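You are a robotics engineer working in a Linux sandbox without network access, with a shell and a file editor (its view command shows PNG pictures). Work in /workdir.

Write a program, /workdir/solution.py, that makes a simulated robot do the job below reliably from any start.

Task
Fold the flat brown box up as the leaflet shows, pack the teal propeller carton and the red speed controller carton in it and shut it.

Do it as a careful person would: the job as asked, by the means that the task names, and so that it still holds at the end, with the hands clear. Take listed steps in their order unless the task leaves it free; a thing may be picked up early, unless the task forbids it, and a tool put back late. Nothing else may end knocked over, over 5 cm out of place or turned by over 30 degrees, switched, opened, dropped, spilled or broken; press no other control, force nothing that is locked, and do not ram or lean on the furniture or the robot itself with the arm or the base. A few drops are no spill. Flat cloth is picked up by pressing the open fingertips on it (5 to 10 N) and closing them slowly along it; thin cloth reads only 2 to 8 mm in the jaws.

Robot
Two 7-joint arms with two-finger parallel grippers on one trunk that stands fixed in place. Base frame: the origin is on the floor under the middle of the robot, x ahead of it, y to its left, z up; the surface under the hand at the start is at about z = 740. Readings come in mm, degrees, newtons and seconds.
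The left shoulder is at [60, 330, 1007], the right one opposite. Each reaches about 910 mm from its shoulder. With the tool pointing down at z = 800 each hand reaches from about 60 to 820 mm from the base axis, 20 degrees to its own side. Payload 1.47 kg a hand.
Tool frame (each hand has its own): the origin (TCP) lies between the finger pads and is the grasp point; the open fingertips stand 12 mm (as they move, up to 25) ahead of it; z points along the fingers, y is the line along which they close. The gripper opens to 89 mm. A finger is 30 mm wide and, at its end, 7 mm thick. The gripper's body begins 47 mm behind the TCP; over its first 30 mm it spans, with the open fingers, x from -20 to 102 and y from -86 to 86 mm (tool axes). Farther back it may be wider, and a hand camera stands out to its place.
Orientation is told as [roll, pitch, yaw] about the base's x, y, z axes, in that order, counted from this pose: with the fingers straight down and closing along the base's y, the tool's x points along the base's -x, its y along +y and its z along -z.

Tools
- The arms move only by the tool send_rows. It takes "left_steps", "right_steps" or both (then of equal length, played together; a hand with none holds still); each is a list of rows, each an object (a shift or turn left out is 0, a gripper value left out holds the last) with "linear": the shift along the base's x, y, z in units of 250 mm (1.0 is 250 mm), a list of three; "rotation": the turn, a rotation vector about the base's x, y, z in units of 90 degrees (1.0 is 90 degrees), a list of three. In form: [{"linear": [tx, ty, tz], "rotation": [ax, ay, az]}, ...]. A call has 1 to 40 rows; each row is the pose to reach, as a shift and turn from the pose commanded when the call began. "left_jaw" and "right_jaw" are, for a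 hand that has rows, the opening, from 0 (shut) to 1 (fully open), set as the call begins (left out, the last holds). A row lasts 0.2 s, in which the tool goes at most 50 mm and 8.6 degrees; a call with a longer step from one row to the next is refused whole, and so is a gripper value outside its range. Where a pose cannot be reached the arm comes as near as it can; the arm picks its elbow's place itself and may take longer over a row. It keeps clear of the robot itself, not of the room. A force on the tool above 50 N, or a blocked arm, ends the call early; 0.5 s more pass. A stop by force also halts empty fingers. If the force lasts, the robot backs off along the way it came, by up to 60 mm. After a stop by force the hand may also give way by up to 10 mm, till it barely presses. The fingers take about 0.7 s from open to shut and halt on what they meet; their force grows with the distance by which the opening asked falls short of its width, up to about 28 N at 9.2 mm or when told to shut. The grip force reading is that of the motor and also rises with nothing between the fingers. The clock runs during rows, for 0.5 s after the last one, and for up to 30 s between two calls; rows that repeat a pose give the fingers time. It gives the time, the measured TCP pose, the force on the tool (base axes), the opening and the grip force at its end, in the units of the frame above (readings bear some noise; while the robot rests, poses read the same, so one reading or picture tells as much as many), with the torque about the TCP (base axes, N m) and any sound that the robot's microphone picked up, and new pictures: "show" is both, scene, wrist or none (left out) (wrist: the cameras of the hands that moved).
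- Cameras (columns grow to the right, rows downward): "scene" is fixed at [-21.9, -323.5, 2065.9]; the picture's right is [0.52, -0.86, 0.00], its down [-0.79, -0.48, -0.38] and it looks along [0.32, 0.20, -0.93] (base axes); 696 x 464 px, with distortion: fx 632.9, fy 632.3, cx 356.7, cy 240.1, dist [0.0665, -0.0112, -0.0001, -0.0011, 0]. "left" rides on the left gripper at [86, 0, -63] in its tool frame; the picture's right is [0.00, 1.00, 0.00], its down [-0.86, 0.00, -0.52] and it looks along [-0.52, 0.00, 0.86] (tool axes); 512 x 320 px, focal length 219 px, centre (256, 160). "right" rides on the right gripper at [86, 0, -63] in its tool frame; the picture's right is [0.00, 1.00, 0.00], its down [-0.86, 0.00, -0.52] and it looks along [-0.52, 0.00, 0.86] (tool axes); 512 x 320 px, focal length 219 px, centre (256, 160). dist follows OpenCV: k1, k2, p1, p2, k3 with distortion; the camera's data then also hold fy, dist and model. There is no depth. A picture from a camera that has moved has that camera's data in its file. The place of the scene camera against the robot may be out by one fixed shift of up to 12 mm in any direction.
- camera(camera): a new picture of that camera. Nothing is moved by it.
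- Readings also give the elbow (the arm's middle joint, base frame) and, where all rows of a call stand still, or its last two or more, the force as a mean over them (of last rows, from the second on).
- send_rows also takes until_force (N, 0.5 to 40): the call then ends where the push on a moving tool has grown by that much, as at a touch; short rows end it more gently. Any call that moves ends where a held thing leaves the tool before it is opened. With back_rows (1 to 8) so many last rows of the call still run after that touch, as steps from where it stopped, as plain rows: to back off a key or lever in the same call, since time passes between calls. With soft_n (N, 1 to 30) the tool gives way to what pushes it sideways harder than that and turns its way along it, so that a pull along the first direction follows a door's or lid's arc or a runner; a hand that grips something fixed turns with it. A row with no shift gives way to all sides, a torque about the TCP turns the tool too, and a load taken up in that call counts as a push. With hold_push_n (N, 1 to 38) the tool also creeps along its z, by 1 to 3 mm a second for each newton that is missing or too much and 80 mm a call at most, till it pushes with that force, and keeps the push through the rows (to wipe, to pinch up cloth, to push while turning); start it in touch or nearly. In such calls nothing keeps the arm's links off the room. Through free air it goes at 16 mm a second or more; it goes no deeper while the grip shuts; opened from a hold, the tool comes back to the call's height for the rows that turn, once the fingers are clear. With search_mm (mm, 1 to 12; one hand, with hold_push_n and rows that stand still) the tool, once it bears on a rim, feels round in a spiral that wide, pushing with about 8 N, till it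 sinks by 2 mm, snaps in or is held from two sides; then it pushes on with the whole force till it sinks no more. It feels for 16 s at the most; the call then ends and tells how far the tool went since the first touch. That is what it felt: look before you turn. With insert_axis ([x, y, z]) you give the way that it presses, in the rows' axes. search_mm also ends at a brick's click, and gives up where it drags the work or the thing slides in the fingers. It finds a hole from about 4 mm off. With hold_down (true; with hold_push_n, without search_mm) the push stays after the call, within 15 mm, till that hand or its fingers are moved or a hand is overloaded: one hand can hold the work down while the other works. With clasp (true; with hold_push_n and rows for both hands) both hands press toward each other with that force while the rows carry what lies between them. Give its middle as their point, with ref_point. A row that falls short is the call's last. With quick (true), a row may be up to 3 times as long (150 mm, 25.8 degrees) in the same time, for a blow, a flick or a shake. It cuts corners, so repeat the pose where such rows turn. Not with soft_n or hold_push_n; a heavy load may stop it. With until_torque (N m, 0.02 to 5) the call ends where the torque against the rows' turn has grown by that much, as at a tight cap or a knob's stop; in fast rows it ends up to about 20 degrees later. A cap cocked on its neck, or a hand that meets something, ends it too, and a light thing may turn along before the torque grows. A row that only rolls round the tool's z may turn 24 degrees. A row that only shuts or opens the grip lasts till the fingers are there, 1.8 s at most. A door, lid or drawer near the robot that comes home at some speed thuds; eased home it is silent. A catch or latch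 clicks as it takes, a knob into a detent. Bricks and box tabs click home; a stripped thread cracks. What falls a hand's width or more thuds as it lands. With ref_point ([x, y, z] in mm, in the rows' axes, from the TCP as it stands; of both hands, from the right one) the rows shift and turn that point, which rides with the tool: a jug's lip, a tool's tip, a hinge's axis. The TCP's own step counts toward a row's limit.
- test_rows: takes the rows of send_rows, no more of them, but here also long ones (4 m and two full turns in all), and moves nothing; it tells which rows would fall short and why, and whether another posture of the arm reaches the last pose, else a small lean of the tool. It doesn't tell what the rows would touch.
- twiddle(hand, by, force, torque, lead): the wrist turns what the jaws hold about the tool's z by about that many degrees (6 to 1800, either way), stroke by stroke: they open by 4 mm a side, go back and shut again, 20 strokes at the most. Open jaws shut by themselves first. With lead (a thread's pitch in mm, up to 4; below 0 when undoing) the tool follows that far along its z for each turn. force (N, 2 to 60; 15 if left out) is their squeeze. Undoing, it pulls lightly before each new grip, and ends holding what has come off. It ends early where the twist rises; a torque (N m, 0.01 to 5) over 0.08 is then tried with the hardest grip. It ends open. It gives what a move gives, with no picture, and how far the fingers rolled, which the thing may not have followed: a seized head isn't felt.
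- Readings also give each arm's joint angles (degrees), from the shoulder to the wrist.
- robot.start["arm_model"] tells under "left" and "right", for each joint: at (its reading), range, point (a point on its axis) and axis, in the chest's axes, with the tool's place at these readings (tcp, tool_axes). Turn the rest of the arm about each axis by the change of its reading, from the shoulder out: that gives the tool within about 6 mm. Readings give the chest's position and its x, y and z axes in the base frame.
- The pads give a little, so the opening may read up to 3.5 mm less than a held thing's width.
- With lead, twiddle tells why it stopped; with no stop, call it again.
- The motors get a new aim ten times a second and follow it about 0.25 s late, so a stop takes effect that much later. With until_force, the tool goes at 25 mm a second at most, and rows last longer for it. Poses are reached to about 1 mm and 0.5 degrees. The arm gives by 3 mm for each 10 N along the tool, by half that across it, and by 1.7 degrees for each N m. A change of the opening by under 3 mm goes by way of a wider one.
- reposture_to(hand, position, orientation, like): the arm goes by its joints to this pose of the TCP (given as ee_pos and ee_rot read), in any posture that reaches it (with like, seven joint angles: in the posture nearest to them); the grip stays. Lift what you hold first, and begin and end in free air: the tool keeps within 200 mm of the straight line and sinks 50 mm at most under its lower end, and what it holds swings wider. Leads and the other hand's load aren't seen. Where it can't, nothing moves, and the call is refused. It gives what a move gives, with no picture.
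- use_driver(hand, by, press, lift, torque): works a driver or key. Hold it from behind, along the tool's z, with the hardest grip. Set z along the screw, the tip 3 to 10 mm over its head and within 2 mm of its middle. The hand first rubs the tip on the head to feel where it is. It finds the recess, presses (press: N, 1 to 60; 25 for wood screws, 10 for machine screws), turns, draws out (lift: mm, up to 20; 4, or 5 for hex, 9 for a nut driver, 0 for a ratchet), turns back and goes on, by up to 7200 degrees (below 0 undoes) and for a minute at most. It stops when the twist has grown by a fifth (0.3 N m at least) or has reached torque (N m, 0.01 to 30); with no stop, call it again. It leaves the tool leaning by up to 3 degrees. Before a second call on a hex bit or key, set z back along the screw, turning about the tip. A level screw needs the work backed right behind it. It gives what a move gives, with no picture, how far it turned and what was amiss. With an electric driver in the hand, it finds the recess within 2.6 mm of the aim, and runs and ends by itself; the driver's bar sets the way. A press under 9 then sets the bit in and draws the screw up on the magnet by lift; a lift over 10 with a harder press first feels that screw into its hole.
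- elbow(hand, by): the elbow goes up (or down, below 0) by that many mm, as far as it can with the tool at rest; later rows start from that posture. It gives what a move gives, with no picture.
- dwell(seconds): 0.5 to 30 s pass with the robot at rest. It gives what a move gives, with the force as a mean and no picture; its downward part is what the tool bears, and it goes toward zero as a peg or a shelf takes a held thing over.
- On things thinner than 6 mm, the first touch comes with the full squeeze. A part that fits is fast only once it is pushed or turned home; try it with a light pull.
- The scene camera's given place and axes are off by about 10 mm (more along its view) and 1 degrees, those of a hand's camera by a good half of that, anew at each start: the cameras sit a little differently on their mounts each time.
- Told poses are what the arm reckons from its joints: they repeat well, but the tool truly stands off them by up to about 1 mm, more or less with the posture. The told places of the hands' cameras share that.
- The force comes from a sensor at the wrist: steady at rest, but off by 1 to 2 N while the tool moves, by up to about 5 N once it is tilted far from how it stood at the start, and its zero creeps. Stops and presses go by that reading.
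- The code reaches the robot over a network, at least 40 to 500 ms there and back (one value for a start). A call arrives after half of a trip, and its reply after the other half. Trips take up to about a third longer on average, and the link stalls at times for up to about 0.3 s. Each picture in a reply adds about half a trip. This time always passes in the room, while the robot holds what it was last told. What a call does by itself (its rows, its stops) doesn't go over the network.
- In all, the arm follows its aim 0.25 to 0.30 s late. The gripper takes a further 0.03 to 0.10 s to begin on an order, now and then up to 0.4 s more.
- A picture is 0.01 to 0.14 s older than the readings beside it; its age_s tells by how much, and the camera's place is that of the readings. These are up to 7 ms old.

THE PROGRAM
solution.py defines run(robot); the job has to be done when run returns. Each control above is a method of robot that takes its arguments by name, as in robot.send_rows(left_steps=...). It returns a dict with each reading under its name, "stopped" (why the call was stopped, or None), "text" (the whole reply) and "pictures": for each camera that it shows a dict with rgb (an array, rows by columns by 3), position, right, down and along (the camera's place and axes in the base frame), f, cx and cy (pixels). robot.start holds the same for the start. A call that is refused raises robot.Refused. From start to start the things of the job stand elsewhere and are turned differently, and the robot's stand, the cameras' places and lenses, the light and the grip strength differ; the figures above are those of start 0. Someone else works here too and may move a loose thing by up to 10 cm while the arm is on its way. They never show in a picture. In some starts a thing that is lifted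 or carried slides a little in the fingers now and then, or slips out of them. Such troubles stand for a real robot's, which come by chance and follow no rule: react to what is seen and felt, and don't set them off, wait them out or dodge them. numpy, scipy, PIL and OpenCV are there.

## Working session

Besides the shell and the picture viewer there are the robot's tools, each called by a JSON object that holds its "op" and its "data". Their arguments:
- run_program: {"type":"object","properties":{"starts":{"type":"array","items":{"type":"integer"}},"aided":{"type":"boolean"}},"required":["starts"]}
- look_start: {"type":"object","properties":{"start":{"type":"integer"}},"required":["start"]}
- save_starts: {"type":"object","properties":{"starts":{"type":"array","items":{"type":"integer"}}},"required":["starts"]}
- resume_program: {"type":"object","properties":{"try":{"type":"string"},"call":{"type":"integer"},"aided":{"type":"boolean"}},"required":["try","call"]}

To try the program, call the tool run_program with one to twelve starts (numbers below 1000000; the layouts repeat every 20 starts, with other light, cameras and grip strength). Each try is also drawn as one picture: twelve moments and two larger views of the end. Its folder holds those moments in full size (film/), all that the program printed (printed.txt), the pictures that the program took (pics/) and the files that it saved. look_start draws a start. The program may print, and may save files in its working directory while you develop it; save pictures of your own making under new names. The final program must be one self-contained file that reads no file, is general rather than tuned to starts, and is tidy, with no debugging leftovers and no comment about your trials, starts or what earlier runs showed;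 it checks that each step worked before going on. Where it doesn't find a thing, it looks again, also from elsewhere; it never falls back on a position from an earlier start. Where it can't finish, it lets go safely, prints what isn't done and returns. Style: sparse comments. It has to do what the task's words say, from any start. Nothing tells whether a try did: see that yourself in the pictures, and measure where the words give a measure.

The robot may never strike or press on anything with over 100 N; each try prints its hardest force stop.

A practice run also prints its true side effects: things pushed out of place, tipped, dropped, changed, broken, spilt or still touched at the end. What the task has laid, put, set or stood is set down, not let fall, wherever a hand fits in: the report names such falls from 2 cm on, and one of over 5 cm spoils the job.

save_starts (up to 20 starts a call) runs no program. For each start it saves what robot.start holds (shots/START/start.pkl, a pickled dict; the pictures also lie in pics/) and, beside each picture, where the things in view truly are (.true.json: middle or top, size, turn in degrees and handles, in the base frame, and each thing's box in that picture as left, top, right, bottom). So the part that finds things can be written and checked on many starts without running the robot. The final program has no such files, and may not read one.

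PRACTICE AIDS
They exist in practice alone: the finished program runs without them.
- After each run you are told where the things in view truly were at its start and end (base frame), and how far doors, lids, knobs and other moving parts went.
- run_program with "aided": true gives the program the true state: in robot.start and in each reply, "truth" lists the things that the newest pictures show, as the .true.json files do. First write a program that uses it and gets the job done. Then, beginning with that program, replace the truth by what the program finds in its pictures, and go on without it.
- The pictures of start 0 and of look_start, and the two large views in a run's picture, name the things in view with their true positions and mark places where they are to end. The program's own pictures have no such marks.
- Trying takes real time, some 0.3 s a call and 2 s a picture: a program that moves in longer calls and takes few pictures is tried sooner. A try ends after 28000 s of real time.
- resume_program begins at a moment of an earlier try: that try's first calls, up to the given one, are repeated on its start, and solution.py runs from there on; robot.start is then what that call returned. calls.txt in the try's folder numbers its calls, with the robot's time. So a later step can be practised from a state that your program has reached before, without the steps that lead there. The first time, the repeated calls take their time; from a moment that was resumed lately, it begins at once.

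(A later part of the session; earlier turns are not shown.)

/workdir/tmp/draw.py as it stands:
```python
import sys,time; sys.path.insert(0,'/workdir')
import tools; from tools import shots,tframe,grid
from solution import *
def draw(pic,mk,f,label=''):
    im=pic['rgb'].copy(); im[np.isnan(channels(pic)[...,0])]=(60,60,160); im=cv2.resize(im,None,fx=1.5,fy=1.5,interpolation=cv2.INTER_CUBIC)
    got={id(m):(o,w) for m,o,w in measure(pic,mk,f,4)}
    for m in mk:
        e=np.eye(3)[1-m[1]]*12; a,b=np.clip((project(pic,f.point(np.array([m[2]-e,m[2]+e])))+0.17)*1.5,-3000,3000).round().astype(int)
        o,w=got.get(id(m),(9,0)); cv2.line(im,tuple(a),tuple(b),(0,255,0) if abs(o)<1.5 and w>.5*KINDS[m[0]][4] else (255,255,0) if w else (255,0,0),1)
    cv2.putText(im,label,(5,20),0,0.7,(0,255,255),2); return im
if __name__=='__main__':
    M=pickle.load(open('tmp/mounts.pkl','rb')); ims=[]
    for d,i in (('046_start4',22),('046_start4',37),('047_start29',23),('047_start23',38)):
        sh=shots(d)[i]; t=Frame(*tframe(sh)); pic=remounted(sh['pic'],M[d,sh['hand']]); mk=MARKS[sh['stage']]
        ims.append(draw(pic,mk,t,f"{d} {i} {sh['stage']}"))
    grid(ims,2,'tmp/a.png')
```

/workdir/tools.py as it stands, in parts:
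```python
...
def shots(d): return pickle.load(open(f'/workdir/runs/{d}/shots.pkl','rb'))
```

```bash
cd /workdir; cat src/20_hands.py src/30_sight.py
```

```text
def reach(jaw):
    """How far the fingertips stand ahead of the TCP at this opening."""
    return math.sqrt(55.0 ** 2 - (jaw / 2 - 9) ** 2) - 29.8


def attitude(cam, lean=(0, 0, 0)):
    """Fingers down, the camera toward cam, the wrist leant toward lean by its length in degrees."""
    x = unit([cam[0], cam[1], 0])
    R = np.column_stack([x, np.cross(-Z, x), -Z])
    deg = np.linalg.norm(lean)
    return turn(np.cross(Z, lean), deg) @ R if deg > 1e-6 else R


def split(h, R):
    """The inverse of attitude: the yaw within what this wrist can turn, and the lean."""
    axis = np.cross(Z, -R[:, 2])
    s = np.linalg.norm(axis)
    deg = math.degrees(math.atan2(s, -R[2, 2]))
    lean = np.cross(axis, Z) / s * deg if s > 1e-6 else np.zeros(3)
    x = (turn(axis, -deg) @ R if s > 1e-6 else R)[:, 0]
    low = -35 if h == "left" else -325
    return (math.degrees(math.atan2(-x[1], -x[0])) - low) % 360 + low, lean


def other(h):
    return "left" if h == "right" else "right"


class Hands:
    """Moves of the fingertips, given in the box's frame."""

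    def __init__(self, robot):
        self.robot = robot
        self.arms = Arms(robot)
        self.jaw = {h: self.arms.width(h) for h in HANDS}
        self.pressing = {}
        self.table = 740.0
        self.box = None

    def move(self, h, way=None, jaw=None, **opts):
        if jaw is not None:
            self.jaw[h] = jaw
        return self.arms.go(**{h: way}, jaw=None if jaw is None else {h: jaw}, **opts)

    def shifted(self, h, d):
        return self.arms.cmd[h][0] + d, self.arms.cmd[h][1]

    def route(self, h, goal, over):
        (p0, R0), (p1, R1) = self.arms.cmd[h], goal
        z = self.table + over
        a, b = vec(p0[0], p0[1], max(p0[2], z)), vec(p1[0], p1[1], max(p1[2], z))
        (y0, l0), (y1, l1) = split(h, R0), split(h, R1)
        n = max(1, math.ceil(abs(y1 - y0) / 45))
        way = [(a, R0)]
        for s in np.arange(1, n + 1) / n:
            way.append((a + (b - a) * s, attitude(turn(Z, y0 + (y1 - y0) * s) @ -X, l0 + (l1 - l0) * s)))
        return way + [goal]

    def mind_elbow(self, h):
        """Keeps the elbow up; the right one also inside its shoulder, since a wall may be close on that side."""
        arms = self.arms
        if abs(arms.last[h + "_elbow"][1]) > (400 if h == "right" else 520):
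            arms.last = self.robot.elbow(hand=h, by=200)
        if h == "right" and arms.last["right_elbow"][1] < -338 and arms.cmd[h][0][2] > self.table + 90:
            arms.reposture(h, arms.cmd[h], np.array(arms.last["right_joint angles"]), -295)

    def travel(self, h, way, jaw=None, mm=40.0):
        """Follows a route in stretches, minding the elbow in between."""
        outer = h == "right" and min(p[1] for p, _ in way) < -150
        if outer:
            way = self.arms.steps({h: way}, 110, 46)[h]
        while way:
            n = 1 if outer else 3 if len(way) == 3 else 2
            self.mind_elbow(h)
            why = self.move(h, way[:n], jaw, mm=mm)
            if why:
                return why
            way = way[n:]

    def fly(self, h, goal, jaw=None, over=110, exact=True):
        self.let_go(h)
        way = self.route(h, goal, over)
        if jaw is not None and abs(jaw - self.jaw[h]) > 1 and way[0][0][2] > self.arms.cmd[h][0][2] + 1:
            self.move(h, way.pop(0))
        why = self.travel(h, way, jaw)
        if exact and not why and np.linalg.norm(self.arms.pose(h)[0] - goal[0]) > 1.5:
            self.arms.cmd[h] = self.arms.pose(h)
            why = self.move(h, goal)
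        if why or np.linalg.norm(self.arms.pose(h)[0] - goal[0]) > (6 if exact else 120):
            self.log("fly", h, self.arms.last[h + "_joint angles"], goal[0])
            raise Unfinished(f"the {h} hand did not get to its place")

    def tip(self, p, cam, lean=(0, 0), jaw=0.0, pad=None, frame=None):
        """The pose with the fingertips' middle at p, or the tip of the pad on the side given."""
        frame = frame or self.box
        R = attitude(frame.way(cam), frame.way(lean))
        q = frame.point(p) - reach(jaw) * R[:, 2]
        if pad is not None:
            q -= np.sign(R[:, 1] @ frame.way(pad)) * R[:, 1] * jaw / 2
        return q, R

    def felt(self, h):
        return self.arms.force(h) @ self.box.axes

    def above(self, h, pose):
        return (self.arms.pose(h)[0] - pose[0])[2]

    def end_of(self, h):
        """+1 for the hand at the lid's end of the box, -1 for the hand at its front."""
        return 1 if (self.box.axes[1, 1] > 0) == (h == "left") else -1

    def hand_at(self, end):
        return "left" if self.end_of("left") == end else "right"

    def feel(self, h, at, z, depth=2.0):
        """Presses lightly on a surface expected at height z; gives the height at which it is met, or None."""
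        free = self.felt(h)[2]
        stopped = self.move(h, at(z - depth), mm=4, hold=2, until_force=15)
        if stopped or self.felt(h)[2] - free > 1.5:
            return self.above(h, at(0))

    def press(self, h, at, z, push, start=11):
        """Sets the shut fingers on the surface expected at height z and keeps pressing straight down on it."""
        self.fly(h, at(z + start), jaw=0, over=max(110, z + start + 40))
        free = self.felt(h)
        if start > 12:
            self.move(h, at(z + 8), mm=6)
        met = self.feel(h, at, z, 1.0)
        met = self.feel(h, at, z, 4.5) if met is None else met
        self.log("touch", h, met)
        if met is None or abs(met - z) > 5:
            self.move(h, self.shifted(h, 60 * Z))
            return False
        self.pressing[h] = at(met + 3)
        self.move(h, at(met - 0.35 * push), mm=4, hold=1)
        for _ in range(6):
            error = self.felt(h) - free - push * Z
            if np.abs(error).max() < 2.5:
                break
            self.move(h, self.shifted(h, self.box.way(np.clip(0.45 * error, -5, 5))), mm=4, hold=1)
        self.log("eased", h, _)
        self.move(h, self.arms.cmd[h], hold=1, hold_push_n=-(self.arms.force(h) @ self.arms.cmd[h][1][:, 2]).clip(-34, -15), hold_down=True)
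        self.log("hold", h)
        return (self.felt(h) - free)[2] > push / 2

    def let_go(self, h, away=100 * Z):
        if h in self.pressing:
            p, R = self.pressing.pop(h)
            self.move(h, [(p, R), (p + away, R)], mm=16)
class Sight(Hands):
    """Finds the box and the cartons with the hands' cameras."""

    def __init__(self, robot):
        super().__init__(robot)
        self.mount = {h: np.zeros(6) for h in HANDS}
        self.stage = "flat"
        self.edge = self.clutter = None
        self.cartons = {}

    def picture(self, h):
        return remounted(self.robot.camera(camera=h)["pictures"][h], self.mount[h])

    def park(self, h):
        y = 430 if h == "left" else -210
        if abs(self.arms.cmd[h][0][1]) < abs(y) - 60 or self.arms.cmd[h][0][2] < self.table + 150:
            self.fly(h, (vec(440, y, self.table + 210), attitude(X)), over=170)

    def view(self, h, spot, cam, height, lean=20.0):
        """A picture of the spot from this height, the camera leading toward cam."""
        R = attitude(cam, -lean * cam)
        p = vec(spot[0], spot[1], self.table + height)
        p -= cam * ((R @ (86, 0, -63)) @ cam - (height + 100) * math.tan(math.radians(20 - lean)))
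        wrist = p - 247 * R[:, 2] - SHOULDERS[h]
        p[0] += max(0, math.sqrt(max(0, 330 ** 2 - wrist[1] ** 2)) - wrist[0])
        self.fly(h, (p, R), 89, over=min(height, 170), exact=False)
        return self.picture(h)

    def stand_by(self, h, aside=0.0):
        e = self.end_of(h)
        high = 190 if e > 0 and self.stage == "open" else 140
        self.fly(h, self.tip((aside, 185 if e > 0 else -130, high), (0, e), jaw=89), 89, over=high + 10, exact=False)

    # ---- the box ----

    def locate(self, pic, wide):
        """Updates the box's frame from a picture; gives how far it has moved, or None if it does not show."""
        marks = MARKS[self.stage]
        score, frame = search(pic, marks, self.box, 16, np.arange(-4.5, 5, 1.5))
        if wide:
            far = search(pic, marks, self.box, 130, np.arange(-33, 34, 1.5))
            score, frame = far if far[0] > 1.25 * score else (score, frame)
        frame, support = refine(pic, marks, frame)
        self.note(frame, score, support)
        if support.min() < 2 or support.sum() < 7:
            return None
        moved = np.linalg.norm(frame.point(OUTLINE) - self.box.point(OUTLINE), axis=1).max()
        self.box = frame
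        return moved

    def track(self, h):
        """Looks at the box from this hand's end of it, again if it has moved or does not show."""
        for tries, aside in enumerate((0, 0, -35, 35, 0)):
            self.stand_by(h, aside)
            moved = self.locate(self.picture(h), wide=tries > 1 or not self.pressing)
            if moved is not None and moved < 30:
                return
        raise Unfinished("the box is not to be seen")

    def find_box(self, h, v, height):
        """Looks down on the box around v, from other places if need be; gives the picture."""
        self.park(other(h))
        for dx, dy in ((0, 0), (0, 0), (40, -50), (-40, 50), (0, -120), (0, 0)):
            pic = self.view(h, self.box.point((0, v)) + (dx, dy, 0), X, height)
            moved = self.locate(pic, wide=True)
            if moved is not None and moved < 45:
                return pic
        raise Unfinished("the box is not to be seen")

    def overview(self, h, x, y, lean=31):
        self.fly(h, (vec(x, y, self.table + 280), attitude(X, -lean * X)), 89, over=280, exact=False)
        return self.picture(h)

    def survey(self):
        """Finds the bench's edge, what stands on the bench, the blank and the cartons."""
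        for h, y, elbow_y in (("right", -170, -295), ("left", 200, 350)):
            self.arms.reposture(h, (vec(440, y, self.table + 280), attitude(X, -20 * X)), READY, elbow_y)
        self.edge = bench_edge([self.overview("left", 440, 200, 20), self.overview("right", 440, -170, 20)], self.table)
        x = max(self.edge + 190, 490)
        pics = [self.overview("right", x, -170), self.overview("left", x, 200)]
        self.clutter = clutter(pics, self.edge, self.table)
        for y in (200, 330, 70):
            pic = pics[1] if y == 200 else self.overview("left", x, y)
            guesses = [Frame((self.edge + 180, y, self.table), v) for v in (Y, -Y)]
            score, self.box = max((search(pic, MARKS["flat"], g, 190, np.arange(-45, 46, 1.5)) for g in guesses),
                                  key=lambda found: found[0])
            if score > 24 and self.locate(pic, wide=False) is not None:
                break
        else:
            raise Unfinished("the flat box was not found")
        self.spot_cartons(pics[0])

    def calibrate(self):
        """Finds how each camera sits on its hand from three views of the flat blank."""
        for h in HANDS[::-1]:
            self.park(other(h))
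            out = Y if h == "left" else -Y
            for _ in range(3):
                self.mount[h] = np.zeros(6)
                middle = self.box.point((0, 60))
                pics = [self.view(h, middle + dy * out, cam, height, lean)
                        for cam, lean, dy, height in ((-out, 20, -100, 180), (X, 20, 0, 220), (out, 0, 150, 190))]
                self.locate(pics[-1], wide=True)
                mount, frame, misfit = fit_mount(pics, self.box)
                self.note(frame, misfit, mount)
                if misfit < 0.8:
                    self.mount[h], self.box = mount, frame
                    break
            else:
                raise Unfinished(f"the {h} camera's views of the blank do not agree")

    # ---- the cartons ----

    def see_carton(self, pic, name, good=0.85):
        """Updates a carton's place from a picture; tells whether it showed whole."""
        for middle, patch in blobs(pic, name, self.table)[:3]:
            if middle[0] > self.edge - 20 and not patch[[0, -1]].any() and not patch[:, [0, -1]].any():
                carton, match = fit_carton(pic, name, self.table, middle, patch)
                self.note(carton, name, match)
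                if match > good:
                    self.cartons[name] = carton
                    return True
        return False

    def spot_cartons(self, pic):
        for name in CARTONS:
            if not self.see_carton(pic, name, 0.75):
                self.find_carton(name)

    def find_carton(self, name, near=None):
        """Looks at a carton from close by, searching the bench if it is not where it was."""
        if near is None and name in self.cartons:
            near = self.cartons[name].frame.origin
        places = [(150, -200), (330, -200), (150, 0), (330, 0), (150, -290)]
        while True:
            if near is not None:
                pic = self.view("right", near, X, 160, np.interp(near[0], (450, 600), (0, 20)))
                if self.see_carton(pic, name):
                    return self.cartons[name]
            if not places:
                raise Unfinished(f"the {name} carton was not found")
            dx, y = places.pop(0)
            seen = blobs(self.overview("right", max(self.edge + dx, 490), y), name, self.table)
            near = next((middle for middle, _ in seen if middle[0] > self.edge - 20 and abs(middle[1]) < 520), None)

    def packed(self, pic, name):
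        return any(np.all(np.abs(self.box.local(middle)[:2]) < (72, 62)) for middle, _ in blobs(pic, name, self.table + CARD))
```

```bash
cd /workdir; cat src/40_job.py
```

```text
PRELOADS = (14, 15, 17, 20)


class Job(Sight):
    def __init__(self, robot):
        super().__init__(robot)
        self.held_at = None
        self.carrying = False

    # ---- making room ----

    def plan_place(self):
        """Where both hands can reach all of the blank: clear of the bench's edge, or well over it."""
        for x in [*np.arange(min(max(self.edge + 165, 405), 500), self.edge + 150, -6), self.edge + 98]:
            most, wish = np.interp(x, (420, 460, 500, 540), (235, 200, 160, 115)), self.box.origin[1]
            if self.end_of("left") == 1:
                v, low, high = Y, 50, min(most, 95)
            else:
                v, low, high = -Y, min(130, most), most
                wish = max([wish] + [c.corners()[:, 1].max() + LID_END + 52 for c in self.cartons.values()
                                     if abs(c.frame.origin[0] - x) < 170])
            for y in sorted([np.clip(wish, low, high), *np.linspace(low, high, 6)], key=lambda y: abs(y - wish)):
                place = Frame((x, y, self.table), v)
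                outline = place.point(OUTLINE)
                if all(gap(outline, points) > room for points, room in self.clutter):
                    return place
        return place

    def make_room(self, place, room):
        """Moves the cartons that lie within room mm of the blank's way to its place."""
        taken = np.vstack([f.point(OUTLINE) for f in (self.box, place)])
        for name in sorted(CARTONS, key=lambda n: self.cartons[n].frame.origin[1]):
            for _ in range(5):
                carton = self.cartons[name]
                if gap(carton.corners(), taken) > room:
                    break
                carton = self.find_carton(name)
                rest = [c.corners() for n, c in self.cartons.items() if n != name]
                here = carton.frame.origin
                spots = [vec(x, y, here[2]) for x in np.arange(max(self.edge + 90, 390), 660, 15)
                         for y in np.arange(-340, -100, 15)]
                for spot in sorted(spots, key=lambda s: np.linalg.norm(s - here) + 4 * max(0, -270 - s[1])):
                    there = carton.corners() + spot - here
                    if (gap(there, taken) > 58 and all(gap(there, c) > 40 for c in rest)
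                            and all(gap(there, points) > 2 * wide for points, wide in self.clutter)):
                        break
                else:
                    raise Unfinished("there is no room for the box")
                clear = all(gap(np.vstack([there, carton.corners()]), c) > 25 for c in rest)
                if self.pick(name):
                    lift = (14 if clear else 36) * Z
                    self.move("right", [self.shifted("right", lift), self.shifted("right", lift + spot - here)], mm=25)
                    self.set_down(lift[2])
                    self.find_carton(name, spot)
            else:
                raise Unfinished(f"the {name} carton could not be moved out of the way")

    def shove(self, start, way, path, jaw):
        """Pushes the blank by its edge at start, first toward way, through the frames in path."""
        start, way = vec(*start), vec(*way)
        middle = self.box.point(start)
        h = "left" if middle[1] + path[-1].point(start)[1] > 0 else "right"
        self.park(other(h))
        cam = way if self.box.way(way) @ (3, 1 if h == "left" else -1, 0) > 0 else -way
        lean = 0.0
        if way[0] and (way[0] < 0 or middle[0] < 290):
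            lean = 18.0 if way[0] < 0 else 25.0
        c, s = along(lean)
        at = lambda f, back, z: self.tip((*(start - way * (15 * c + back)), z + 15 * s), cam, lean * way, jaw, frame=f)
        self.fly(h, at(self.box, 14, 8), jaw)
        z = self.feel(h, lambda z: at(self.box, 14, z), 0)
        z = 0.8 if z is None else z + 1
        self.log("bench", h, z)
        if z < 3:
            self.move(h, [at(self.box, 14, z)] + [at(f, 0, z) for f in [self.box] + path], mm=12, hold=1)
            self.move(h, at(path[-1], 6, z + 2), mm=10)
            self.box = path[-1]
        self.log("shoved", h)
        self.move(h, self.shifted(h, 70 * Z))

    def square_up(self, place):
        """Pushes the blank to its place, one end after the other while it is askew."""
        ends = ((-90.0, SIDE + WALL), (212.0, WING + WING_DEPTH))
        for _ in range(12):
            box = self.box
            need = [place.origin[0] - box.point((0, v))[0] for v, _ in ends]
            dx, dy = (place.origin - box.origin)[:2]
            self.log("square", "left", dx, dy, box.skew())
            if abs(box.skew()) > 3.5:
                k = int(np.argmax(np.abs(need)))
                if need[k] > 0 > need[1 - k] + 10:
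                    k = 1 - k
                (v, half), pivot = ends[k], box.point((0, ends[1 - k][0]))
                arm = box.point((0, v)) - pivot
                sweep = math.asin(np.clip((arm[0] + need[k]) / np.linalg.norm(arm), -0.7, 0.7)) - math.asin(unit(arm)[0])
                turns = [turn(Z, -math.degrees(sweep) * np.sign(arm[1]) * s) for s in (0.33, 0.67, 1)]
                path = [Frame(pivot + T @ (box.origin - pivot), T @ box.axes[:, 1]) for T in turns]
                self.shove((-np.sign(need[k]) * half, v), (np.sign(need[k]), 0), path, 0)
            elif abs(dx) > 9:
                self.shove((-np.sign(dx) * (SIDE + WALL), 60), (np.sign(dx), 0), [Frame(box.origin + dx * X, place.axes[:, 1])], 80)
            elif abs(dy) > 15:
                way = np.sign(box.axes[1, 1] * dy)
                self.shove((0, FRONT_END - 3 if way > 0 else LID_END), (0, way), [place], 80)
            else:
                return
            self.find_box("left", 60, 260)
        raise Unfinished("the blank could not be pushed to where both hands reach it")

    def at_place(self, place, slack):
        return np.all(np.abs(place.origin - self.box.origin)[:2] < vec(9, 15) + slack) and abs(self.box.skew()) < 3.5 + slack / 4

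    def arrange(self):
        """Brings the blank to where it can be folded, with nothing in the way, and holds it there."""
        for rounds in range(4):
            place = self.plan_place()
            self.log("place", "right", place.origin)
            self.make_room(place, 42)
            if rounds or not self.at_place(place, 0):
                self.find_box("left", 60, 260)
            self.square_up(place)
            if not rounds:
                self.calibrate()
            self.make_room(self.box, 28)
            self.hold("right", -16 * self.end_of("left"))
            if self.at_place(place, 14):
                return
            self.let_go("right")
        raise Unfinished("the blank does not stay in its place")

    # ---- holding ----

    def hold(self, h, spot):
        """One hand presses the box down at a place v on the card, or on the front wall; the other one looks."""
        e, eye, self.held_at = self.end_of(h), other(h), spot
        if spot == "wall":
            v, z, cam, lean, push, start = -79, RIM, (0, -1), (0, -25), 28, 11
        else:
            v, z, cam, lean, push, start = spot, CARD, (1, 0), (0, 30 * e), 32, 70 if spot > LID else 11
        for _ in range(4):
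            self.track(eye)
            finger = self.box.point((0, v))
            if self.press(h, lambda z: self.tip((0, v, z), cam, lean), z, push, start):
                stage = self.stage
                if v > LID and stage == "open":
                    self.stage = "lid"
                self.track(eye)
                if np.linalg.norm(self.box.point((0, v)) - finger) < 9:
                    return
                self.stage = stage
            self.stand_by(h)
        raise Unfinished("the box could not be held down")

    def holds(self, h):
        return h in self.pressing and self.felt(h)[2] > 17

    def keep_hold(self, h):
        if not self.holds(h):
            self.stand_by(h)
            self.hold(h, self.held_at)

    # ---- folding ----

    def pry(self, h, hinge, out, length, cam, angle, preload=14.0):
        """Lifts a flat flap by pressing a pad on its edge, far enough to leave it standing off the bench."""
        hinge, out, jaw = vec(*hinge), vec(*out), 40.0
        at = lambda r, z: self.tip((*(hinge + out * r), z), cam, 7 * out, jaw, out)
        self.keep_hold(other(h))
        self.fly(h, at(length + 8, 7), jaw)
        free = self.felt(h)
        z = self.feel(h, lambda z: at(length + 8, z), 0)
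        if z is None:
            self.move(h, at(length + 8, 1.5))
        z = 0.8 if z is None else z + 0.2
        self.log("bench", h, z)
        r, push, down = length + 2, 0.0, 0.0
        for _ in range(8):
            r -= np.clip((preload - push) * 0.7, 0, 8)
            self.move(h, at(r, z - 0.3), mm=4, hold=1)
            push, down = (self.felt(h) - free)[:2] @ out, (self.felt(h) - free)[2]
            z += 0.2 * max(0, down - 2.5)
            if not self.holds(other(h)):
                self.move(h, [at(r + 15, z + 2), at(length + 10, 40)], mm=12)
                return False
            if push > preload - 2 and down < 5 or r < length - 26:
                break
        self.log("preload", h, r - length, push, _)

        def arc(deg):
            (c, s), crease = along(deg), 4.0 * min(1, deg / 10)
            return at(r + (length - 0.6 * push) * (c - 1) - 0.6 * crease * s - more * c,
                      z + length * s - 0.3 * (push * s - crease * c) - 0.5 * more * s)

        more = 0.0
        for a, b, mm in ((0, 6, 2), (6, 15, 2), (15, 30, 3), (30, angle, 4)):
            self.move(h, [arc(t) for t in np.linspace(a, b, 4)[1:]], mm=mm, hold=int(b < angle))
            felt = self.felt(h) - free
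            radial = vec(felt[:2] @ out, felt[2]) @ along(b)
            self.log("arc", h, b, radial)
            more += np.clip(0.55 * (preload - radial), -3, 3)
        self.move(h, [arc(angle * 0.7), at(length + 8, length * along(angle * 0.45)[1])], mm=8)
        return radial > 5

    def sweep(self, h, hinge, out, length, cam, to):
        """Carries the edge of a raised flap on a pad, then pushes it over; gives the force it meets at the end."""
        hinge, out, jaw = vec(*hinge), vec(*out), 40.0
        at = lambda r, z: self.tip((*(hinge + out * r), z), cam, 7 * out, jaw, out)
        arm = length - 9

        def on(deg):
            c, s = along(deg)
            if deg <= 90:
                return at(length * c + 1.5 * s - np.interp(deg, (30, 90), (7, 3)), max(4, length * s - 10.5))
            return at(arm * c + 1.5 * s - 2, 1.5 + arm * s - 1.5 * c)

        self.fly(h, at(length + 8, 5), jaw, over=90)
        free = self.felt(h)
        degs = list(np.arange(22, to, 12)) + [to]
        self.move(h, [on(d) for d in degs], mm=9, hold=1)
        for _ in range(5):
            high = self.above(h, on(to))
            if high < 0.7 or np.linalg.norm(self.felt(h) - free) > 17:
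                break
            self.move(h, self.shifted(h, self.box.way((*(-out * high * 0.4), -min(high * 1.3, 5)))), mm=3, hold=1)
        borne = np.linalg.norm(self.felt(h) - free)
        self.log("swept", h, borne)
        self.move(h, [on(d) for d in degs[::-1] if d >= 90] + [on(70), at(length * 0.8, length + 30)], mm=14)
        self.log("back", h)
        return borne

    def fold(self, h, what, pry_at, sweep_at, out, length, cam, to, least):
        """Folds a flat flap far past upright, so that it springs back to about where it belongs."""
        for preload in PRELOADS:
            if not self.pry(h, pry_at, out, length, cam, 52, preload) and not self.holds(other(h)):
                continue
            self.track(h)
            if self.sweep(h, sweep_at, out, length, cam, to) > least:
                return
        raise Unfinished(f"{what} could not be folded up")

    def sides(self):
        e = self.end_of("left")
        for s in (1, -1):
            self.fold("left", "a side", (s * SIDE, 10 * e), (s * SIDE, 30 * e), (s, 0), WALL, (0, e), 163, 5)
            self.stage = "one side" if s > 0 else "sides"

    def ear(self, h, s):
        """Pushes an ear inward and pinches it against its side wall."""
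        e = self.end_of(h)
        at = lambda du, dv, z=16, jaw=0: self.tip((s * (SIDE + du), e * (EAR + dv), z), (0, e), jaw=jaw)
        self.fly(h, at(47, 14), 0)
        self.move(h, [at(32, 28), at(0, 36), at(-12, 34)], mm=10)
        self.log("ear1", h)
        self.move(h, at(-10, 26, jaw=60), jaw=60, hold=2)
        self.move(h, [at(-10, -5, jaw=60), at(-3, -32, jaw=60)], mm=8)
        self.move(h, at(-1.5, -32, jaw=10), jaw=0, hold=5)
        pinched = self.arms.width(h)
        self.move(h, at(-3, -32, jaw=18), jaw=18, hold=1)
        self.move(h, at(-3, -32, 80, jaw=18), mm=15)
        self.log("ear", h, pinched)
        return pinched > 5.5

    def ears(self):
        for h in HANDS:
            if h == "right":
                self.hold("left", 40 if self.end_of("left") == 1 else -16)
            for s in (1, -1):
                for _ in range(3):
                    self.keep_hold(other(h))
                    self.track(h)
                    if self.ear(h, s):
                        break
                else:
                    raise Unfinished("an ear could not be folded in")
        self.stage = "ears"

    def front(self):
        h = self.hand_at(-1)
        if other(h) not in self.pressing:
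            self.hold(other(h), 40)
        for preload in PRELOADS:
            self.track(h)
            if self.pry(h, (0, ROLL), (0, -1), 49, (1, 0), 65, preload):
                break
        else:
            raise Unfinished("the front wall could not be lifted")
        self.track(h)
        at = lambda v, z: self.tip((0, v, z), (1, 0), (0, -10), 40, (0, -1))
        self.fly(h, at(-185, 8), 40)
        self.move(h, [at(*p) for p in ((-168, 8), (-160, 20), (-150, 35), (-135, 52), (-115, 68), (-95, 78), (-76, 82), (-60, 80))], mm=6, hold=1)
        self.log("carried", h)
        self.move(h, [at(-100, 85), at(-150, 80), at(-160, 110)], mm=15)
        self.log("rest", h)
        for _ in range(3):
            if self.roll(h):
                self.stage = "tray"
                return
        raise Unfinished("the inner wall's tabs did not click into the base")

    def roll(self, h):
        """Rolls the inner wall over the ears and wedges it down; tells whether its tabs clicked."""
        at = lambda v, z: self.tip((0, v, z), (1, 0))
        self.fly(h, at(-165, 60), 0, over=125)
        free = self.felt(h)
        self.arms.heard = []
        self.move(h, [at(*p) for p in ((-140, 60), (-115, 70), (-95, 78), (-75, 80), (-58, 79), (-46, 74))], mm=8)
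        for v, z in ((-39, 66), (-43, 57), (-46, 49), (-45, 42), (-43, 34), (-46, 24), (-54, 18)):
            self.move(h, at(v, z), mm=5, hold=1)
            self.log("roll", h, v, z)
            if z > 30 and (self.felt(h) - free)[2] > 13:
                break
        else:
            for _ in range(18):
                _, out, down = self.felt(h) - free
                if self.arms.heard.count("click") > 1 or down > 38 or self.arms.last["stopped"]:
                    break
                lack = 13 + 0.3 * down - out
                v -= np.clip(lack * 0.9, -2, 8)
                z -= 0 if lack > 4 else 3 if down < 20 else 2
                self.move(h, at(v, z), mm=4, hold=1)
                self.log("wedge", h, v, z)
        self.move(h, [at(v + 4, z + 8), at(-36, max(z + 12, 40)), at(-40, 120)], mm=10)
        self.log("rolled", h, self.arms.heard)
        if self.arms.heard.count("click") < 2:
            self.track(h)
            self.fly(h, at(-74, RIM + 20), 0, over=125)
            self.move(h, at(-74, RIM - 10), mm=3, hold=1, until_force=30)
            self.move(h, at(-74, 120), mm=20)
            self.log("topped", h, self.arms.heard)
        return "click" in self.arms.heard

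    def swing(self, h, start, angles):
        """Grips the lid's flap and swings it about the back wall's foot, taut so that the lid stays straight."""
        def at(t, taut, out=0.0):
            flap = np.interp(t, (10, 50), (65, 90))
            p = vec(BACK, CARD / 2) + (FLAP - BACK + taut) * along(t) + (15 + out) * along(flap)
            return self.tip((0, *p), (1, 0), (0, 90 - flap))

        self.fly(h, at(start, 0), 80, over=100 + 3 * start)
        self.move(h, at(start, 0), jaw=0, hold=4)
        self.log("flap", h, self.arms.width(h))
        held = self.arms.width(h) > 1.2
        if held:
            for leg in angles:
                self.move(h, [at(t, 4 if t > 0 else 0) for t in leg], mm=16, hold=1)
                self.log("swing", h, leg[-1])
            held, start = self.arms.width(h) > 1.2, angles[-1][-1]
        self.move(h, self.arms.cmd[h], jaw=50, hold=2)
        self.move(h, [at(start, 0, 20), at(start + 20, 15, 50)], mm=20)
        self.log("left", h)
        return held

    def back(self):
        """Raises the back wall with the lid, then lays the lid down again for its wings and flap."""
        h = self.hand_at(1)
        self.hold(other(h), 30)
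        for preload in PRELOADS:
            self.pry(h, (0, FLAP), (0, 1), LID_END - FLAP, (1, 0), 55, preload)
            self.track(h)
            if self.swing(h, 0, [range(10, 91, 10), range(80, -1, -10)]):
                self.stage = "open"
                return
        raise Unfinished("the back wall could not be raised")

    def lid(self):
        h = self.hand_at(1)
        self.hold(other(h), 158)
        for s in (1, -1):
            self.fold(h, "a lid wing", (s * WING, 198), (s * WING, 215), (s, 0), WING_DEPTH, (0, 1), 172, 1.5)
            self.stage = "one wing" if s > 0 else "wings"
        self.track(h)
        if self.sweep(h, (0, FLAP), (0, 1), LID_END - FLAP, (1, 0), 133) < 1.5:
            self.fold(h, "the lid's flap", (0, FLAP), (0, FLAP), (0, 1), LID_END - FLAP, (1, 0), 133, 1.5)
        self.stand_by(h)
        self.stand_by(other(h))
        self.stage = "open"

    # ---- packing ----

    def pick(self, name):
        """Grips a carton across its width with the right hand; tells whether it is held."""
        h, carton = "right", self.cartons[name]
        f, (_, width, height) = carton.frame, carton.size
        cam = min(((0, 1), (0, -1)), key=lambda c: abs(split(h, attitude(f.way(c)))[0] + 180))
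        at = lambda z: self.tip((0, 0, z), cam, jaw=width, frame=f)
        self.fly(h, at(height + 25), min(89, width + 34), over=140)
        if not self.see_carton(self.picture(h), name, 0.7) or carton.shift_to(self.cartons[name]) > 11:
            self.move(h, at(height + 90))
            return False
        self.move(h, at(3), mm=5, hold=1, until_force=10)
        if self.above(h, at(0)) < height - 9:
            self.move(h, self.shifted(h, max(0, self.felt(h)[2] / 4) * Z), jaw=0, hold=3)
            self.log("gripped", h, self.arms.width(h))
            self.carrying = abs(self.arms.width(h) - width + 1.5) < 5
            if self.carrying:
                return True
            self.move(h, self.arms.cmd[h], jaw=min(89, width + 34), hold=2)
        self.move(h, at(height + 90))
        return False

    def set_down(self, height, early=25.0):
        """Lowers the held carton, about this high over its place, till it stands; keeps it if it stands too early."""
        h, width = "right", self.arms.width("right")
        goal = self.shifted(h, -height * Z)
        if width > 12:
            self.move(h, self.shifted(h, -(height + 4) * Z), mm=4, hold=1, until_force=4.5)
            self.log("down", h, width, self.above(h, goal))
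            if self.above(h, goal) > early:
                self.move(h, (goal[0] + height * Z, goal[1]), mm=20)
                return
            self.move(h, self.shifted(h, 1.5 * Z), jaw=width + 12, hold=2)
        self.carrying = False
        self.move(h, self.shifted(h, 85 * Z), mm=25)

    def pack(self):
        h = "right"
        self.park("left")
        places = {"teal": ((32, 8), (0, -1)), "red": ((-35, 0), (1, 0))}
        for name, (spot, cam) in places.items():
            for _ in range(6):
                if self.packed(self.find_box(h, 0, 190), name):
                    break
                carton = self.find_carton(name)
                if not self.pick(name):
                    continue
                grasp = self.arms.cmd[h]
                at = lambda z: self.tip((*spot, CARD + 3 + z), cam, jaw=carton.size[1])
                self.travel(h, self.route(h, at(RIM + 14), 125), mm=30)
                self.log("carried", h, self.arms.width(h))
                self.set_down(RIM + 14)
                if self.carrying:
                    self.travel(h, self.route(h, (grasp[0] + 30 * Z, grasp[1]), 125), mm=30)
                    self.set_down(30, early=99)
            else:
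                raise Unfinished(f"the {name} carton is not in the box")

    # ---- shutting ----

    def shut(self):
        back, front = self.hand_at(1), self.hand_at(-1)
        self.hold(front, "wall")

        def behind(t, d=108.0, clear=0.0):
            if t <= 90:
                p = on_lid(t)
                return self.tip((0, p[0] + 16.5 + clear, max(p[1] - 35, 12)), (0, 1))
            return self.tip((0, *(on_lid(t, d) + 1.5 * along(t - 90) + (15, 0))), (0, 1))

        def tuck(v, z):
            return self.tip((0, *(vec(v, z) - 15 * along(25))), (0, -1), (0, -25))

        self.fly(back, behind(5, clear=22), 0, over=190)
        self.move(back, [behind(t) for t in range(10, 101, 5)], mm=15)
        self.log("upright", back)
        self.move(back, [behind(*p) for p in ((115, 90), (125, 75), (135, 60), (144, 52))], mm=7, hold=1)
        self.log("over", back)
        self.let_go(front, self.box.way((0, -45, 26)))
        self.arms.go(**{back: [behind(152, 47), behind(160, 44)], front: tuck(-110, 82)}, mm=4, hold=1)
        self.log("low", back)
        self.move(front, [tuck(-88, 82), tuck(-61, 78)], mm=5, hold=1)
        self.log("tucked", front)
        self.arms.go(**{back: behind(174, 44), front: tuck(-61, 65)}, mm=2.5, hold=1)
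        self.log("entered", back)
        top = lambda v, z: self.tip((0, v, z), (0, -1), (0, -3))
        self.move(front, [tuck(-95, 72), tuck(-95, 108), self.tip((0, -62, 100), (0, -1), (0, -20))], mm=15)
        self.move(front, self.tip((0, -62, RIM + 12), (0, -1), (0, -20)), mm=6)
        self.log("pressed", front)
        self.move(back, [self.shifted(back, self.box.way(d)) for d in ((0, 0, 15), (0, 120, 70))], mm=20)
        self.move(front, top(-64, RIM + 8), mm=4, deg=5)
        met = self.move(front, top(-64, RIM - 5), mm=2, until_force=8)
        self.log("home", front, self.above(front, top(-64, RIM)))
        self.move(front, top(-64, RIM + 60), mm=12)
        self.log("free", front)
        self.stage = "shut"
        return met

    def work(self):
        self.survey()
        self.arrange()
        self.sides()
        self.ears()
        self.front()
        self.back()
        self.lid()
        self.pack()
        self.shut()
        self.park(self.hand_at(-1))
        self.track(self.hand_at(1))
```

```bash
cd /workdir; cat src/dbg.py src/exp.py src/quiet.py sum.py tmp/show2.py tmp/state.py tmp/ed.py; ls runs | tail -5; ls shots | head -50
```

```text
import pickle
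SHORT={'left side':'sL','right side':'sR','left front ear':'efL','right front ear':'efR','left back ear':'ebL','right back ear':'ebR','front wall':'fw','wall top':'top','inner wall':'in','back wall':'bw','lid':'lid','left lid wing':'wL','right lid wing':'wR','lid flap':'flap'}
DEEP=set(); SEEN={}; SHOTS=[]; SAID={}
def things(r): return {t['name'].replace('flat brown box ',''):t for t in r.get('truth',[])}
def angles(r):
    T=things(r); out=[]
    for k,s in SHORT.items():
        if k in T and abs(T[k]['now']-SAID.get(k,0))>=1.5: out.append(f"{s}={T[k]['now']:.0f}"); SAID[k]=T[k]['now']
    return ' '.join(out)
def true_frame(r):
    T=things(r); b=T['flat brown box']; c=vec(*b['centre']); c[2]=740
    return Frame(c,turn(Z,b['yaw'])@Y)
def notes(r): return [l[:170] for l in r['text'].split('\n') if any(w in l for w in ('short','leant','sound','click','heard','left the','slid','clear of'))]
def f1(v): return '['+' '.join(f'{x:.1f}' for x in v)+']'
def _log(self,tag,h,*more):
    r=self.arms.last
    if tag in DEEP: r=dict(r,truth=self.robot.camera(camera='scene')['truth']+r['truth'])
    p,R=self.arms.pose(h); b=things(r).get('flat brown box')
    print(f"{r['t']:.0f}s",tag,h[0],*[f'{m:.1f}' if isinstance(m,float) else m for m in more],(r['stopped'] or '')[:7],*((f1(self.box.local(p+reach(self.arms.width(h))*R[:,2])),'F',f1(self.felt(h))) if self.box else ()),angles(r),
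          *(('box',f1(self.box.local(b['centre'])[:2]),round((b['yaw']-math.degrees(math.atan2(-self.box.axes[0,1],self.box.axes[1,1]))+180)%360-180),b['tilt'] or '') if b and self.box else ()))
Hands.log=_log
def _picture(self,h):
    r=self.robot.camera(camera=h); pic=r['pictures'][h]; SEEN.update(things(r))
    SHOTS.append(dict(hand=h,stage=self.stage,pic=pic,pose=self.arms.pose(h),truth=r.get('truth',[]),t=self.arms.last['t'],pressing=set(self.pressing),mount=self.mount[h],guess=self.box and (self.box.origin,self.box.axes[:,1])))
    return remounted(pic,self.mount[h])
Sight.picture=_picture
def tframe(sh):
    T=things(sh)
    if 'flat brown box' not in T: return None
    b=T['flat brown box']; c=np.array(b['centre'][:2],float); a=np.radians(b['yaw']); v=np.array([-np.sin(a),np.cos(a)]); u=np.array([v[1],-v[0]])
    P=np.array([c]+[T[k]['centre'][:2] for k in ('front wall','wall top','inner wall','back wall','lid','lid flap') if k in T],float)-c
    A=np.vstack([np.column_stack([np.ones(len(P)),P@v]),[0,57]]); k=np.linalg.lstsq(A,np.append(P@u,0),rcond=None)[0]
    return Frame(np.append(c+k[0]*u,740),v+k[1]*u)
def _note(self,f,a,b):
    sh=SHOTS[-1]; head=f"   see {len(SHOTS)-1} {sh['hand'][0]} {self.stage}"
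    if isinstance(f,Carton):
        t=[t for k,t in things(sh).items() if k.startswith(a)]; e=''
        if t:
            t=t[0]; yaw=t['yaw']+(0 if t['size'][0]>t['size'][1] else 90)
            e='err '+f1([*(f.frame.origin-t['centre'])[:2],(math.degrees(math.atan2(f.frame.axes[1,1],f.frame.axes[0,1]))-yaw+90)%180-90])
        print(head,a,f.size[2],f1(f.frame.origin[:2]),f'{b:.2f}',e)
    else:
        t=tframe(sh); e=''
        if t: p=t.local(sh['pose'][0])[:2].clip(-200,200); e='err '+f1([*(t.local(f.point(p))[:2]-p),f.skew()-t.skew()])
        print(head,f1([*f.origin[:2],f.skew()]),f'{a:.1f}',f1(b),e)
Sight.note=_note
def quiet(f):
    import io,contextlib,traceback
    def g(robot):
        buf=io.StringIO(); SEEN.update(things(robot.start))
        try:
            with contextlib.redirect_stdout(buf):
                try: f(robot)
                except Exception: print(traceback.format_exc()[-700:])
        finally:
            buf.write(str({k:v for k,v in NEED.items() if v>600})+str({k:v for k,v in ELB.items() if v<-345})+'\n')
            open("log.txt","w").write(buf.getvalue()); pickle.dump(SHOTS,open("shots.pkl","wb"))
    return g
def resumed(robot,S,stage=None,pressing=(),held_at=None):
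    j=Job(robot); j.stage=stage or S['stage']; j.pressing={h:(j.arms.pose(h)[0]+5*Z,j.arms.pose(h)[1]) for h in pressing}; j.held_at=held_at
    j.mount={h:np.array(m) for h,m in zip(HANDS,S['mount'])}; j.edge=S['edge']; j.box=Frame((*S['box'][:2],740),S['box'][2:]); j.clutter=[]
    return j
SH={'left':vec(60,330,1007),'right':vec(60,-330,1007)}; NEED={}; ELB={}
def need(h,p,R):
    f=p-247*R[:,2]-SH[h]; a=f@R[:,2]; r=np.linalg.norm(f-a*R[:,2])
    return math.hypot(a,r-76)
_go=Arms.go
def go2(self,*a,**k):
    import sys
    out=_go(self,*a,**k); f=sys._getframe(1)
    while f.f_code.co_name in ('move','fly','go','travel'): f=f.f_back
    for h in HANDS:
        if k.get(h) is not None: NEED[f.f_code.co_name]=max(NEED.get(f.f_code.co_name,0),round(need(h,*self.cmd[h])))
    ELB[f.f_code.co_name]=min(ELB.get(f.f_code.co_name,0),round(self.last['right_elbow'][1]))
    n=[l for l in notes(self.last) if 'click' not in l]
    if n or (self.last['stopped'] and 'until_force' not in k) or 'above 50' in self.last['text']: print('  !',f"{self.last['t']:.0f}s",f.f_code.co_name,n,(self.last['stopped'] or '')[:90 if 'limit at' not in self.last['text'] else 400])
    return out
Arms.go=go2
_rep=Arms.reposture; REP=[]
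def rep2(self,h,pose,*a):
    b=self.last; _rep(self,h,pose,*a)
    print(f"{self.last['t']:.0f}s",'repost',h[0],'refused' if b is self.last else '',round(b[h+'_elbow'][1]),round(self.last[h+'_elbow'][1]),f1(self.pose(h)[0]-pose[0]),np.round(self.last[h+'_joint angles']).astype(int),notes(self.last) or '')
Arms.reposture=rep2
@quiet
def run(robot):
    DEEP.update(("swing","upright","entered","free"))
    j=Job(robot)
    try: j.work()
    finally: print('edge',j.edge,[(r,f1(p.min(0)-(j.edge,0)),f1(p.max(0)-(j.edge,0))) for p,r in j.clutter or []])

def quiet(f):
    import io,contextlib
    def g(robot):
        buf=io.StringIO()
        try:
            with contextlib.redirect_stdout(buf): f(robot)
        finally:
            open("log.txt","w").write(buf.getvalue())
    return g
run=quiet(run)

import sys,glob,re
n=int(sys.argv[1]); 
for d in sorted(glob.glob('/workdir/runs/*'))[-n:]:
    L=open(d+'/log.txt').read().split('\n'); print('==',d[14:],len(L),'lines'); cal=0; cnt={}
    for l in L:
        m=re.match(r'\d+s (\w+) ',l)
        if m: cnt[m.group(1)]=cnt.get(m.group(1),0)+1
        if l.startswith('   see'):
            nums=re.findall(r'\[([^\]]*)\]',l); e=re.search(r'err \[(.*)\]',l)
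            carton='teal' in l or 'red' in l
            if not carton and len(nums[1].split())==6: 
                cal+=1; mis=float(l.split(']')[1].split()[0])
                if mis>0.5 or e and max(abs(float(x)) for x in e.group(1).split())>2.5: print(l[:130])
                continue
            if carton:
                if float(l.split(']')[1].split()[0])<0.8 or e and max(abs(float(x)) for x in e.group(1).split())>(5 if cal>1 else 12): print(l[:130])
                continue
            sup=[float(x) for x in nums[1].split()]
            bad=min(sup)<2.6
            if e:
                u,v,a=map(float,e.group(1).split()); lim=3.2 if cal>1 else 14
                bad|=abs(u)>lim or abs(v)>lim+(2.5 if re.search(' (lid|wing|wings|open) ',l) else 0) or abs(a)>1.6
            if bad: print(l[:130])
        elif l.startswith('  !'): print(l[:420 if 'limit at' in l else 200])
        elif m and ('refused' in l or 'leant' in l or m.group(1) in ('place','home','free','rolled','topped','fly') or m.group(1)=='down' and abs(float(l.split()[4]))>3): print(l[:150])
        elif not m and l.strip() and not l.startswith('    '): print(l[:420 if 'limit at' in l else 200])
    print('  ',{k:v for k,v in cnt.items() if k in('shoved','hold','preload','swept','ear','wedge','flap','gripped','down','repost')})
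import sys; sys.path.insert(0,'/workdir'); sys.path.insert(0,'/workdir/tmp')
import tools; from tools import shots,grid
from solution import *
from draw import draw
M=pickle.load(open('tmp/mounts.pkl','rb')); ims=[]
for a in sys.argv[1:]:
    d,i=a.split(':'); raw=i.endswith('r'); sh=shots(d)[int(i.rstrip('r'))]; pic=remounted(sh['pic'],sh['mount'] if 'mount' in sh else M[d,sh['hand']]); t=tframe(sh)
    if t is None and sh.get('guess'): t=Frame(*sh['guess'])
    im=pic['rgb'] if raw or t is None else draw(pic,MARKS[sh['stage']],t)
    ims.append(cv2.resize(im,(640,400),interpolation=cv2.INTER_AREA if im.shape[1]>640 else cv2.INTER_CUBIC))
grid(ims,2,'tmp/a.png')
import sys,re; sys.path.insert(0,'/workdir')
from tools import *
d,i=sys.argv[1],int(sys.argv[2]); S=shots(d); m={}
for sh in S[:i+1]: m[sh['hand']]=sh['mount'].round(2).tolist()
for sh in S[::-1]:
    if not any(m.get(sh['hand'],[0])): m[sh['hand']]=sh['mount'].round(2).tolist()
g=S[i]['guess']; edge=float(re.search(r'\nedge (\S+)',open(f'/workdir/runs/{d}/log.txt').read()).group(1))
print(dict(mount=[m['left'],m['right']],edge=edge,stage=S[i]['stage'],box=[*g[0][:2].round(1).tolist(),*g[1][:2].round(4).tolist()]))
class Ed:
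    def __init__(s,p): s.p='/workdir/src/'+p; s.s=open(s.p).read()
    def __enter__(s): return s
    def __exit__(s,t,*a):
        if t is None: open(s.p,'w').write(s.s)
    def rep(s,a,b):
        assert s.s.count(a)==1,(s.s.count(a),a); s.s=s.s.replace(a,b)
    def span(s,a,b,new):
        i=s.s.index(a); j=s.s.index(b,i) if b else len(s.s); s.s=s.s[:i]+new+s.s[j:]
053_start21
054_start30
054_start32
054_start33
054_start46
0
1
10
11
12
13
14
15
16
17
18
19
2
3
4
5
6
7
8
9
```

```bash
cd /workdir; cat tools.py | head -40; cat runs/054_start30/log.txt | tail -20; python3 - <<'E'
import sys; sys.path.insert(0,'/workdir')
from tools import shots
for i,s in enumerate(shots('054_start30')): print(i,s['hand'],s['pose'][0].round(), s['pic']['f'])
E
python3 tmp/show2.py 054_start30:3r 054_start30:4r 054_start30:5r 054_start30:2r
```

```text
import pickle, json, numpy as np, cv2
from PIL import Image
def load(s): return pickle.load(open(f'/workdir/shots/{s}/start.pkl','rb'))
def truth(s):
    T={}
    for c in ('scene','left','right'):
        for t in json.load(open(f'/workdir/shots/{s}/pics/000_{c}.true.json'))['things']:
            T.setdefault(t['name'],t)
    return T
def grid(ims, cols, path, scale=1):
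    h=max(i.shape[0] for i in ims); w=max(i.shape[1] for i in ims)
    rows=(len(ims)+cols-1)//cols
    G=np.zeros((rows*h,cols*w,3),np.uint8)
    for k,i in enumerate(ims):
        G[k//cols*h:k//cols*h+i.shape[0],k%cols*w:k%cols*w+i.shape[1]]=i
    if scale!=1: G=cv2.resize(G,None,fx=scale,fy=scale,interpolation=cv2.INTER_CUBIC if scale>1 else cv2.INTER_AREA)
    Image.fromarray(G).save(path)
def pic(path):
    c=json.load(open(path.replace('.png','.json'))); c={k:(np.array(v) if isinstance(v,list) else v) for k,v in c.items()}
    c['rgb']=np.array(Image.open(path).convert('RGB')); return c
def project(c,P):
    d=np.asarray(P,float)-c['position']; z=d@c['along']; x=d@c['right']/z; y=d@c['down']/z
    if 'dist' in c:
        k1,k2,p1,p2,k3=c['dist']; r=x*x+y*y; g=1+k1*r+k2*r*r+k3*r**3
        x,y=x*g+2*p1*x*y+p2*(r+2*x*x), y*g+p1*(r+2*y*y)+2*p2*x*y
    return np.stack([c['f']*x+c['cx'], c.get('fy',c['f'])*y+c['cy']],-1)
def ortho(c,x0,x1,y0,y1,s,z=741):
    xs=np.arange(x1,x0,-s); ys=np.arange(y1,y0,-s)
    Xg,Yg=np.meshgrid(xs,ys,indexing='ij'); P=np.stack([Xg,Yg,np.full_like(Xg,z,dtype=float)],-1)
    uv=project(c,P).astype(np.float32)
    return cv2.remap(c['rgb'],uv[...,0],uv[...,1],cv2.INTER_CUBIC)
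def tframe(sh):
    """true origin and v-axis of the box from a shot's truth, or None"""
    T={t['name'].replace('flat brown box ',''):t for t in sh['truth']}
    if 'flat brown box' not in T: return None
    b=T['flat brown box']; c=np.array(b['centre'][:2],float); a=np.radians(b['yaw']); v=np.array([-np.sin(a),np.cos(a)]); u=np.array([v[1],-v[0]])
    P=np.array([c]+[T[k]['centre'][:2] for k in ('front wall','wall top','inner wall','back wall','lid','lid flap') if k in T],float)-c
    A=np.vstack([np.column_stack([np.ones(len(P)),P@v]),[0,57]]); k=np.linalg.lstsq(A,np.append(P@u,0),rcond=None)[0]
    v=v+k[1]*u; return np.append(c+k[0]*u,740),v/np.linalg.norm(v)
def shots(d): return pickle.load(open(f'/workdir/runs/{d}/shots.pkl','rb'))
4s repost r  -307 -295 [-0.2 -0.3 0.5] [ -6 -30  28 139   8  49  17] 
8s repost l  187 347 [-0.2 -0.4 -0.2] [ 14 -29   7 142  -5  48  23] 
edge 328.0 [(58, '[380.0 -25.0]', '[510.0 465.0]')]
Traceback (most recent call last):
  File "solution.py", line 1353, in g
    try: f(robot)
         ~^^^^^^^
  File "solution.py", line 1390, in run
    try: j.work()
         ~~~~~~^^
  File "solution.py", line 1288, in work
    self.survey()
    ~~~~~~~~~~~^^
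  File "solution.py", line 752, in survey
    raise Unfinished("the flat box was not found")
<run_path>.Unfinished: the flat box was not found

{}{}
0 left [ 440.  201. 1020.] 218.6
1 right [ 440. -169. 1019.] 218.6
2 right [ 518. -170. 1019.] 218.6
3 left [ 518.  200. 1020.] 218.6
4 left [ 518.  330. 1020.] 218.6
5 left [ 518.   70. 1020.] 218.6
```

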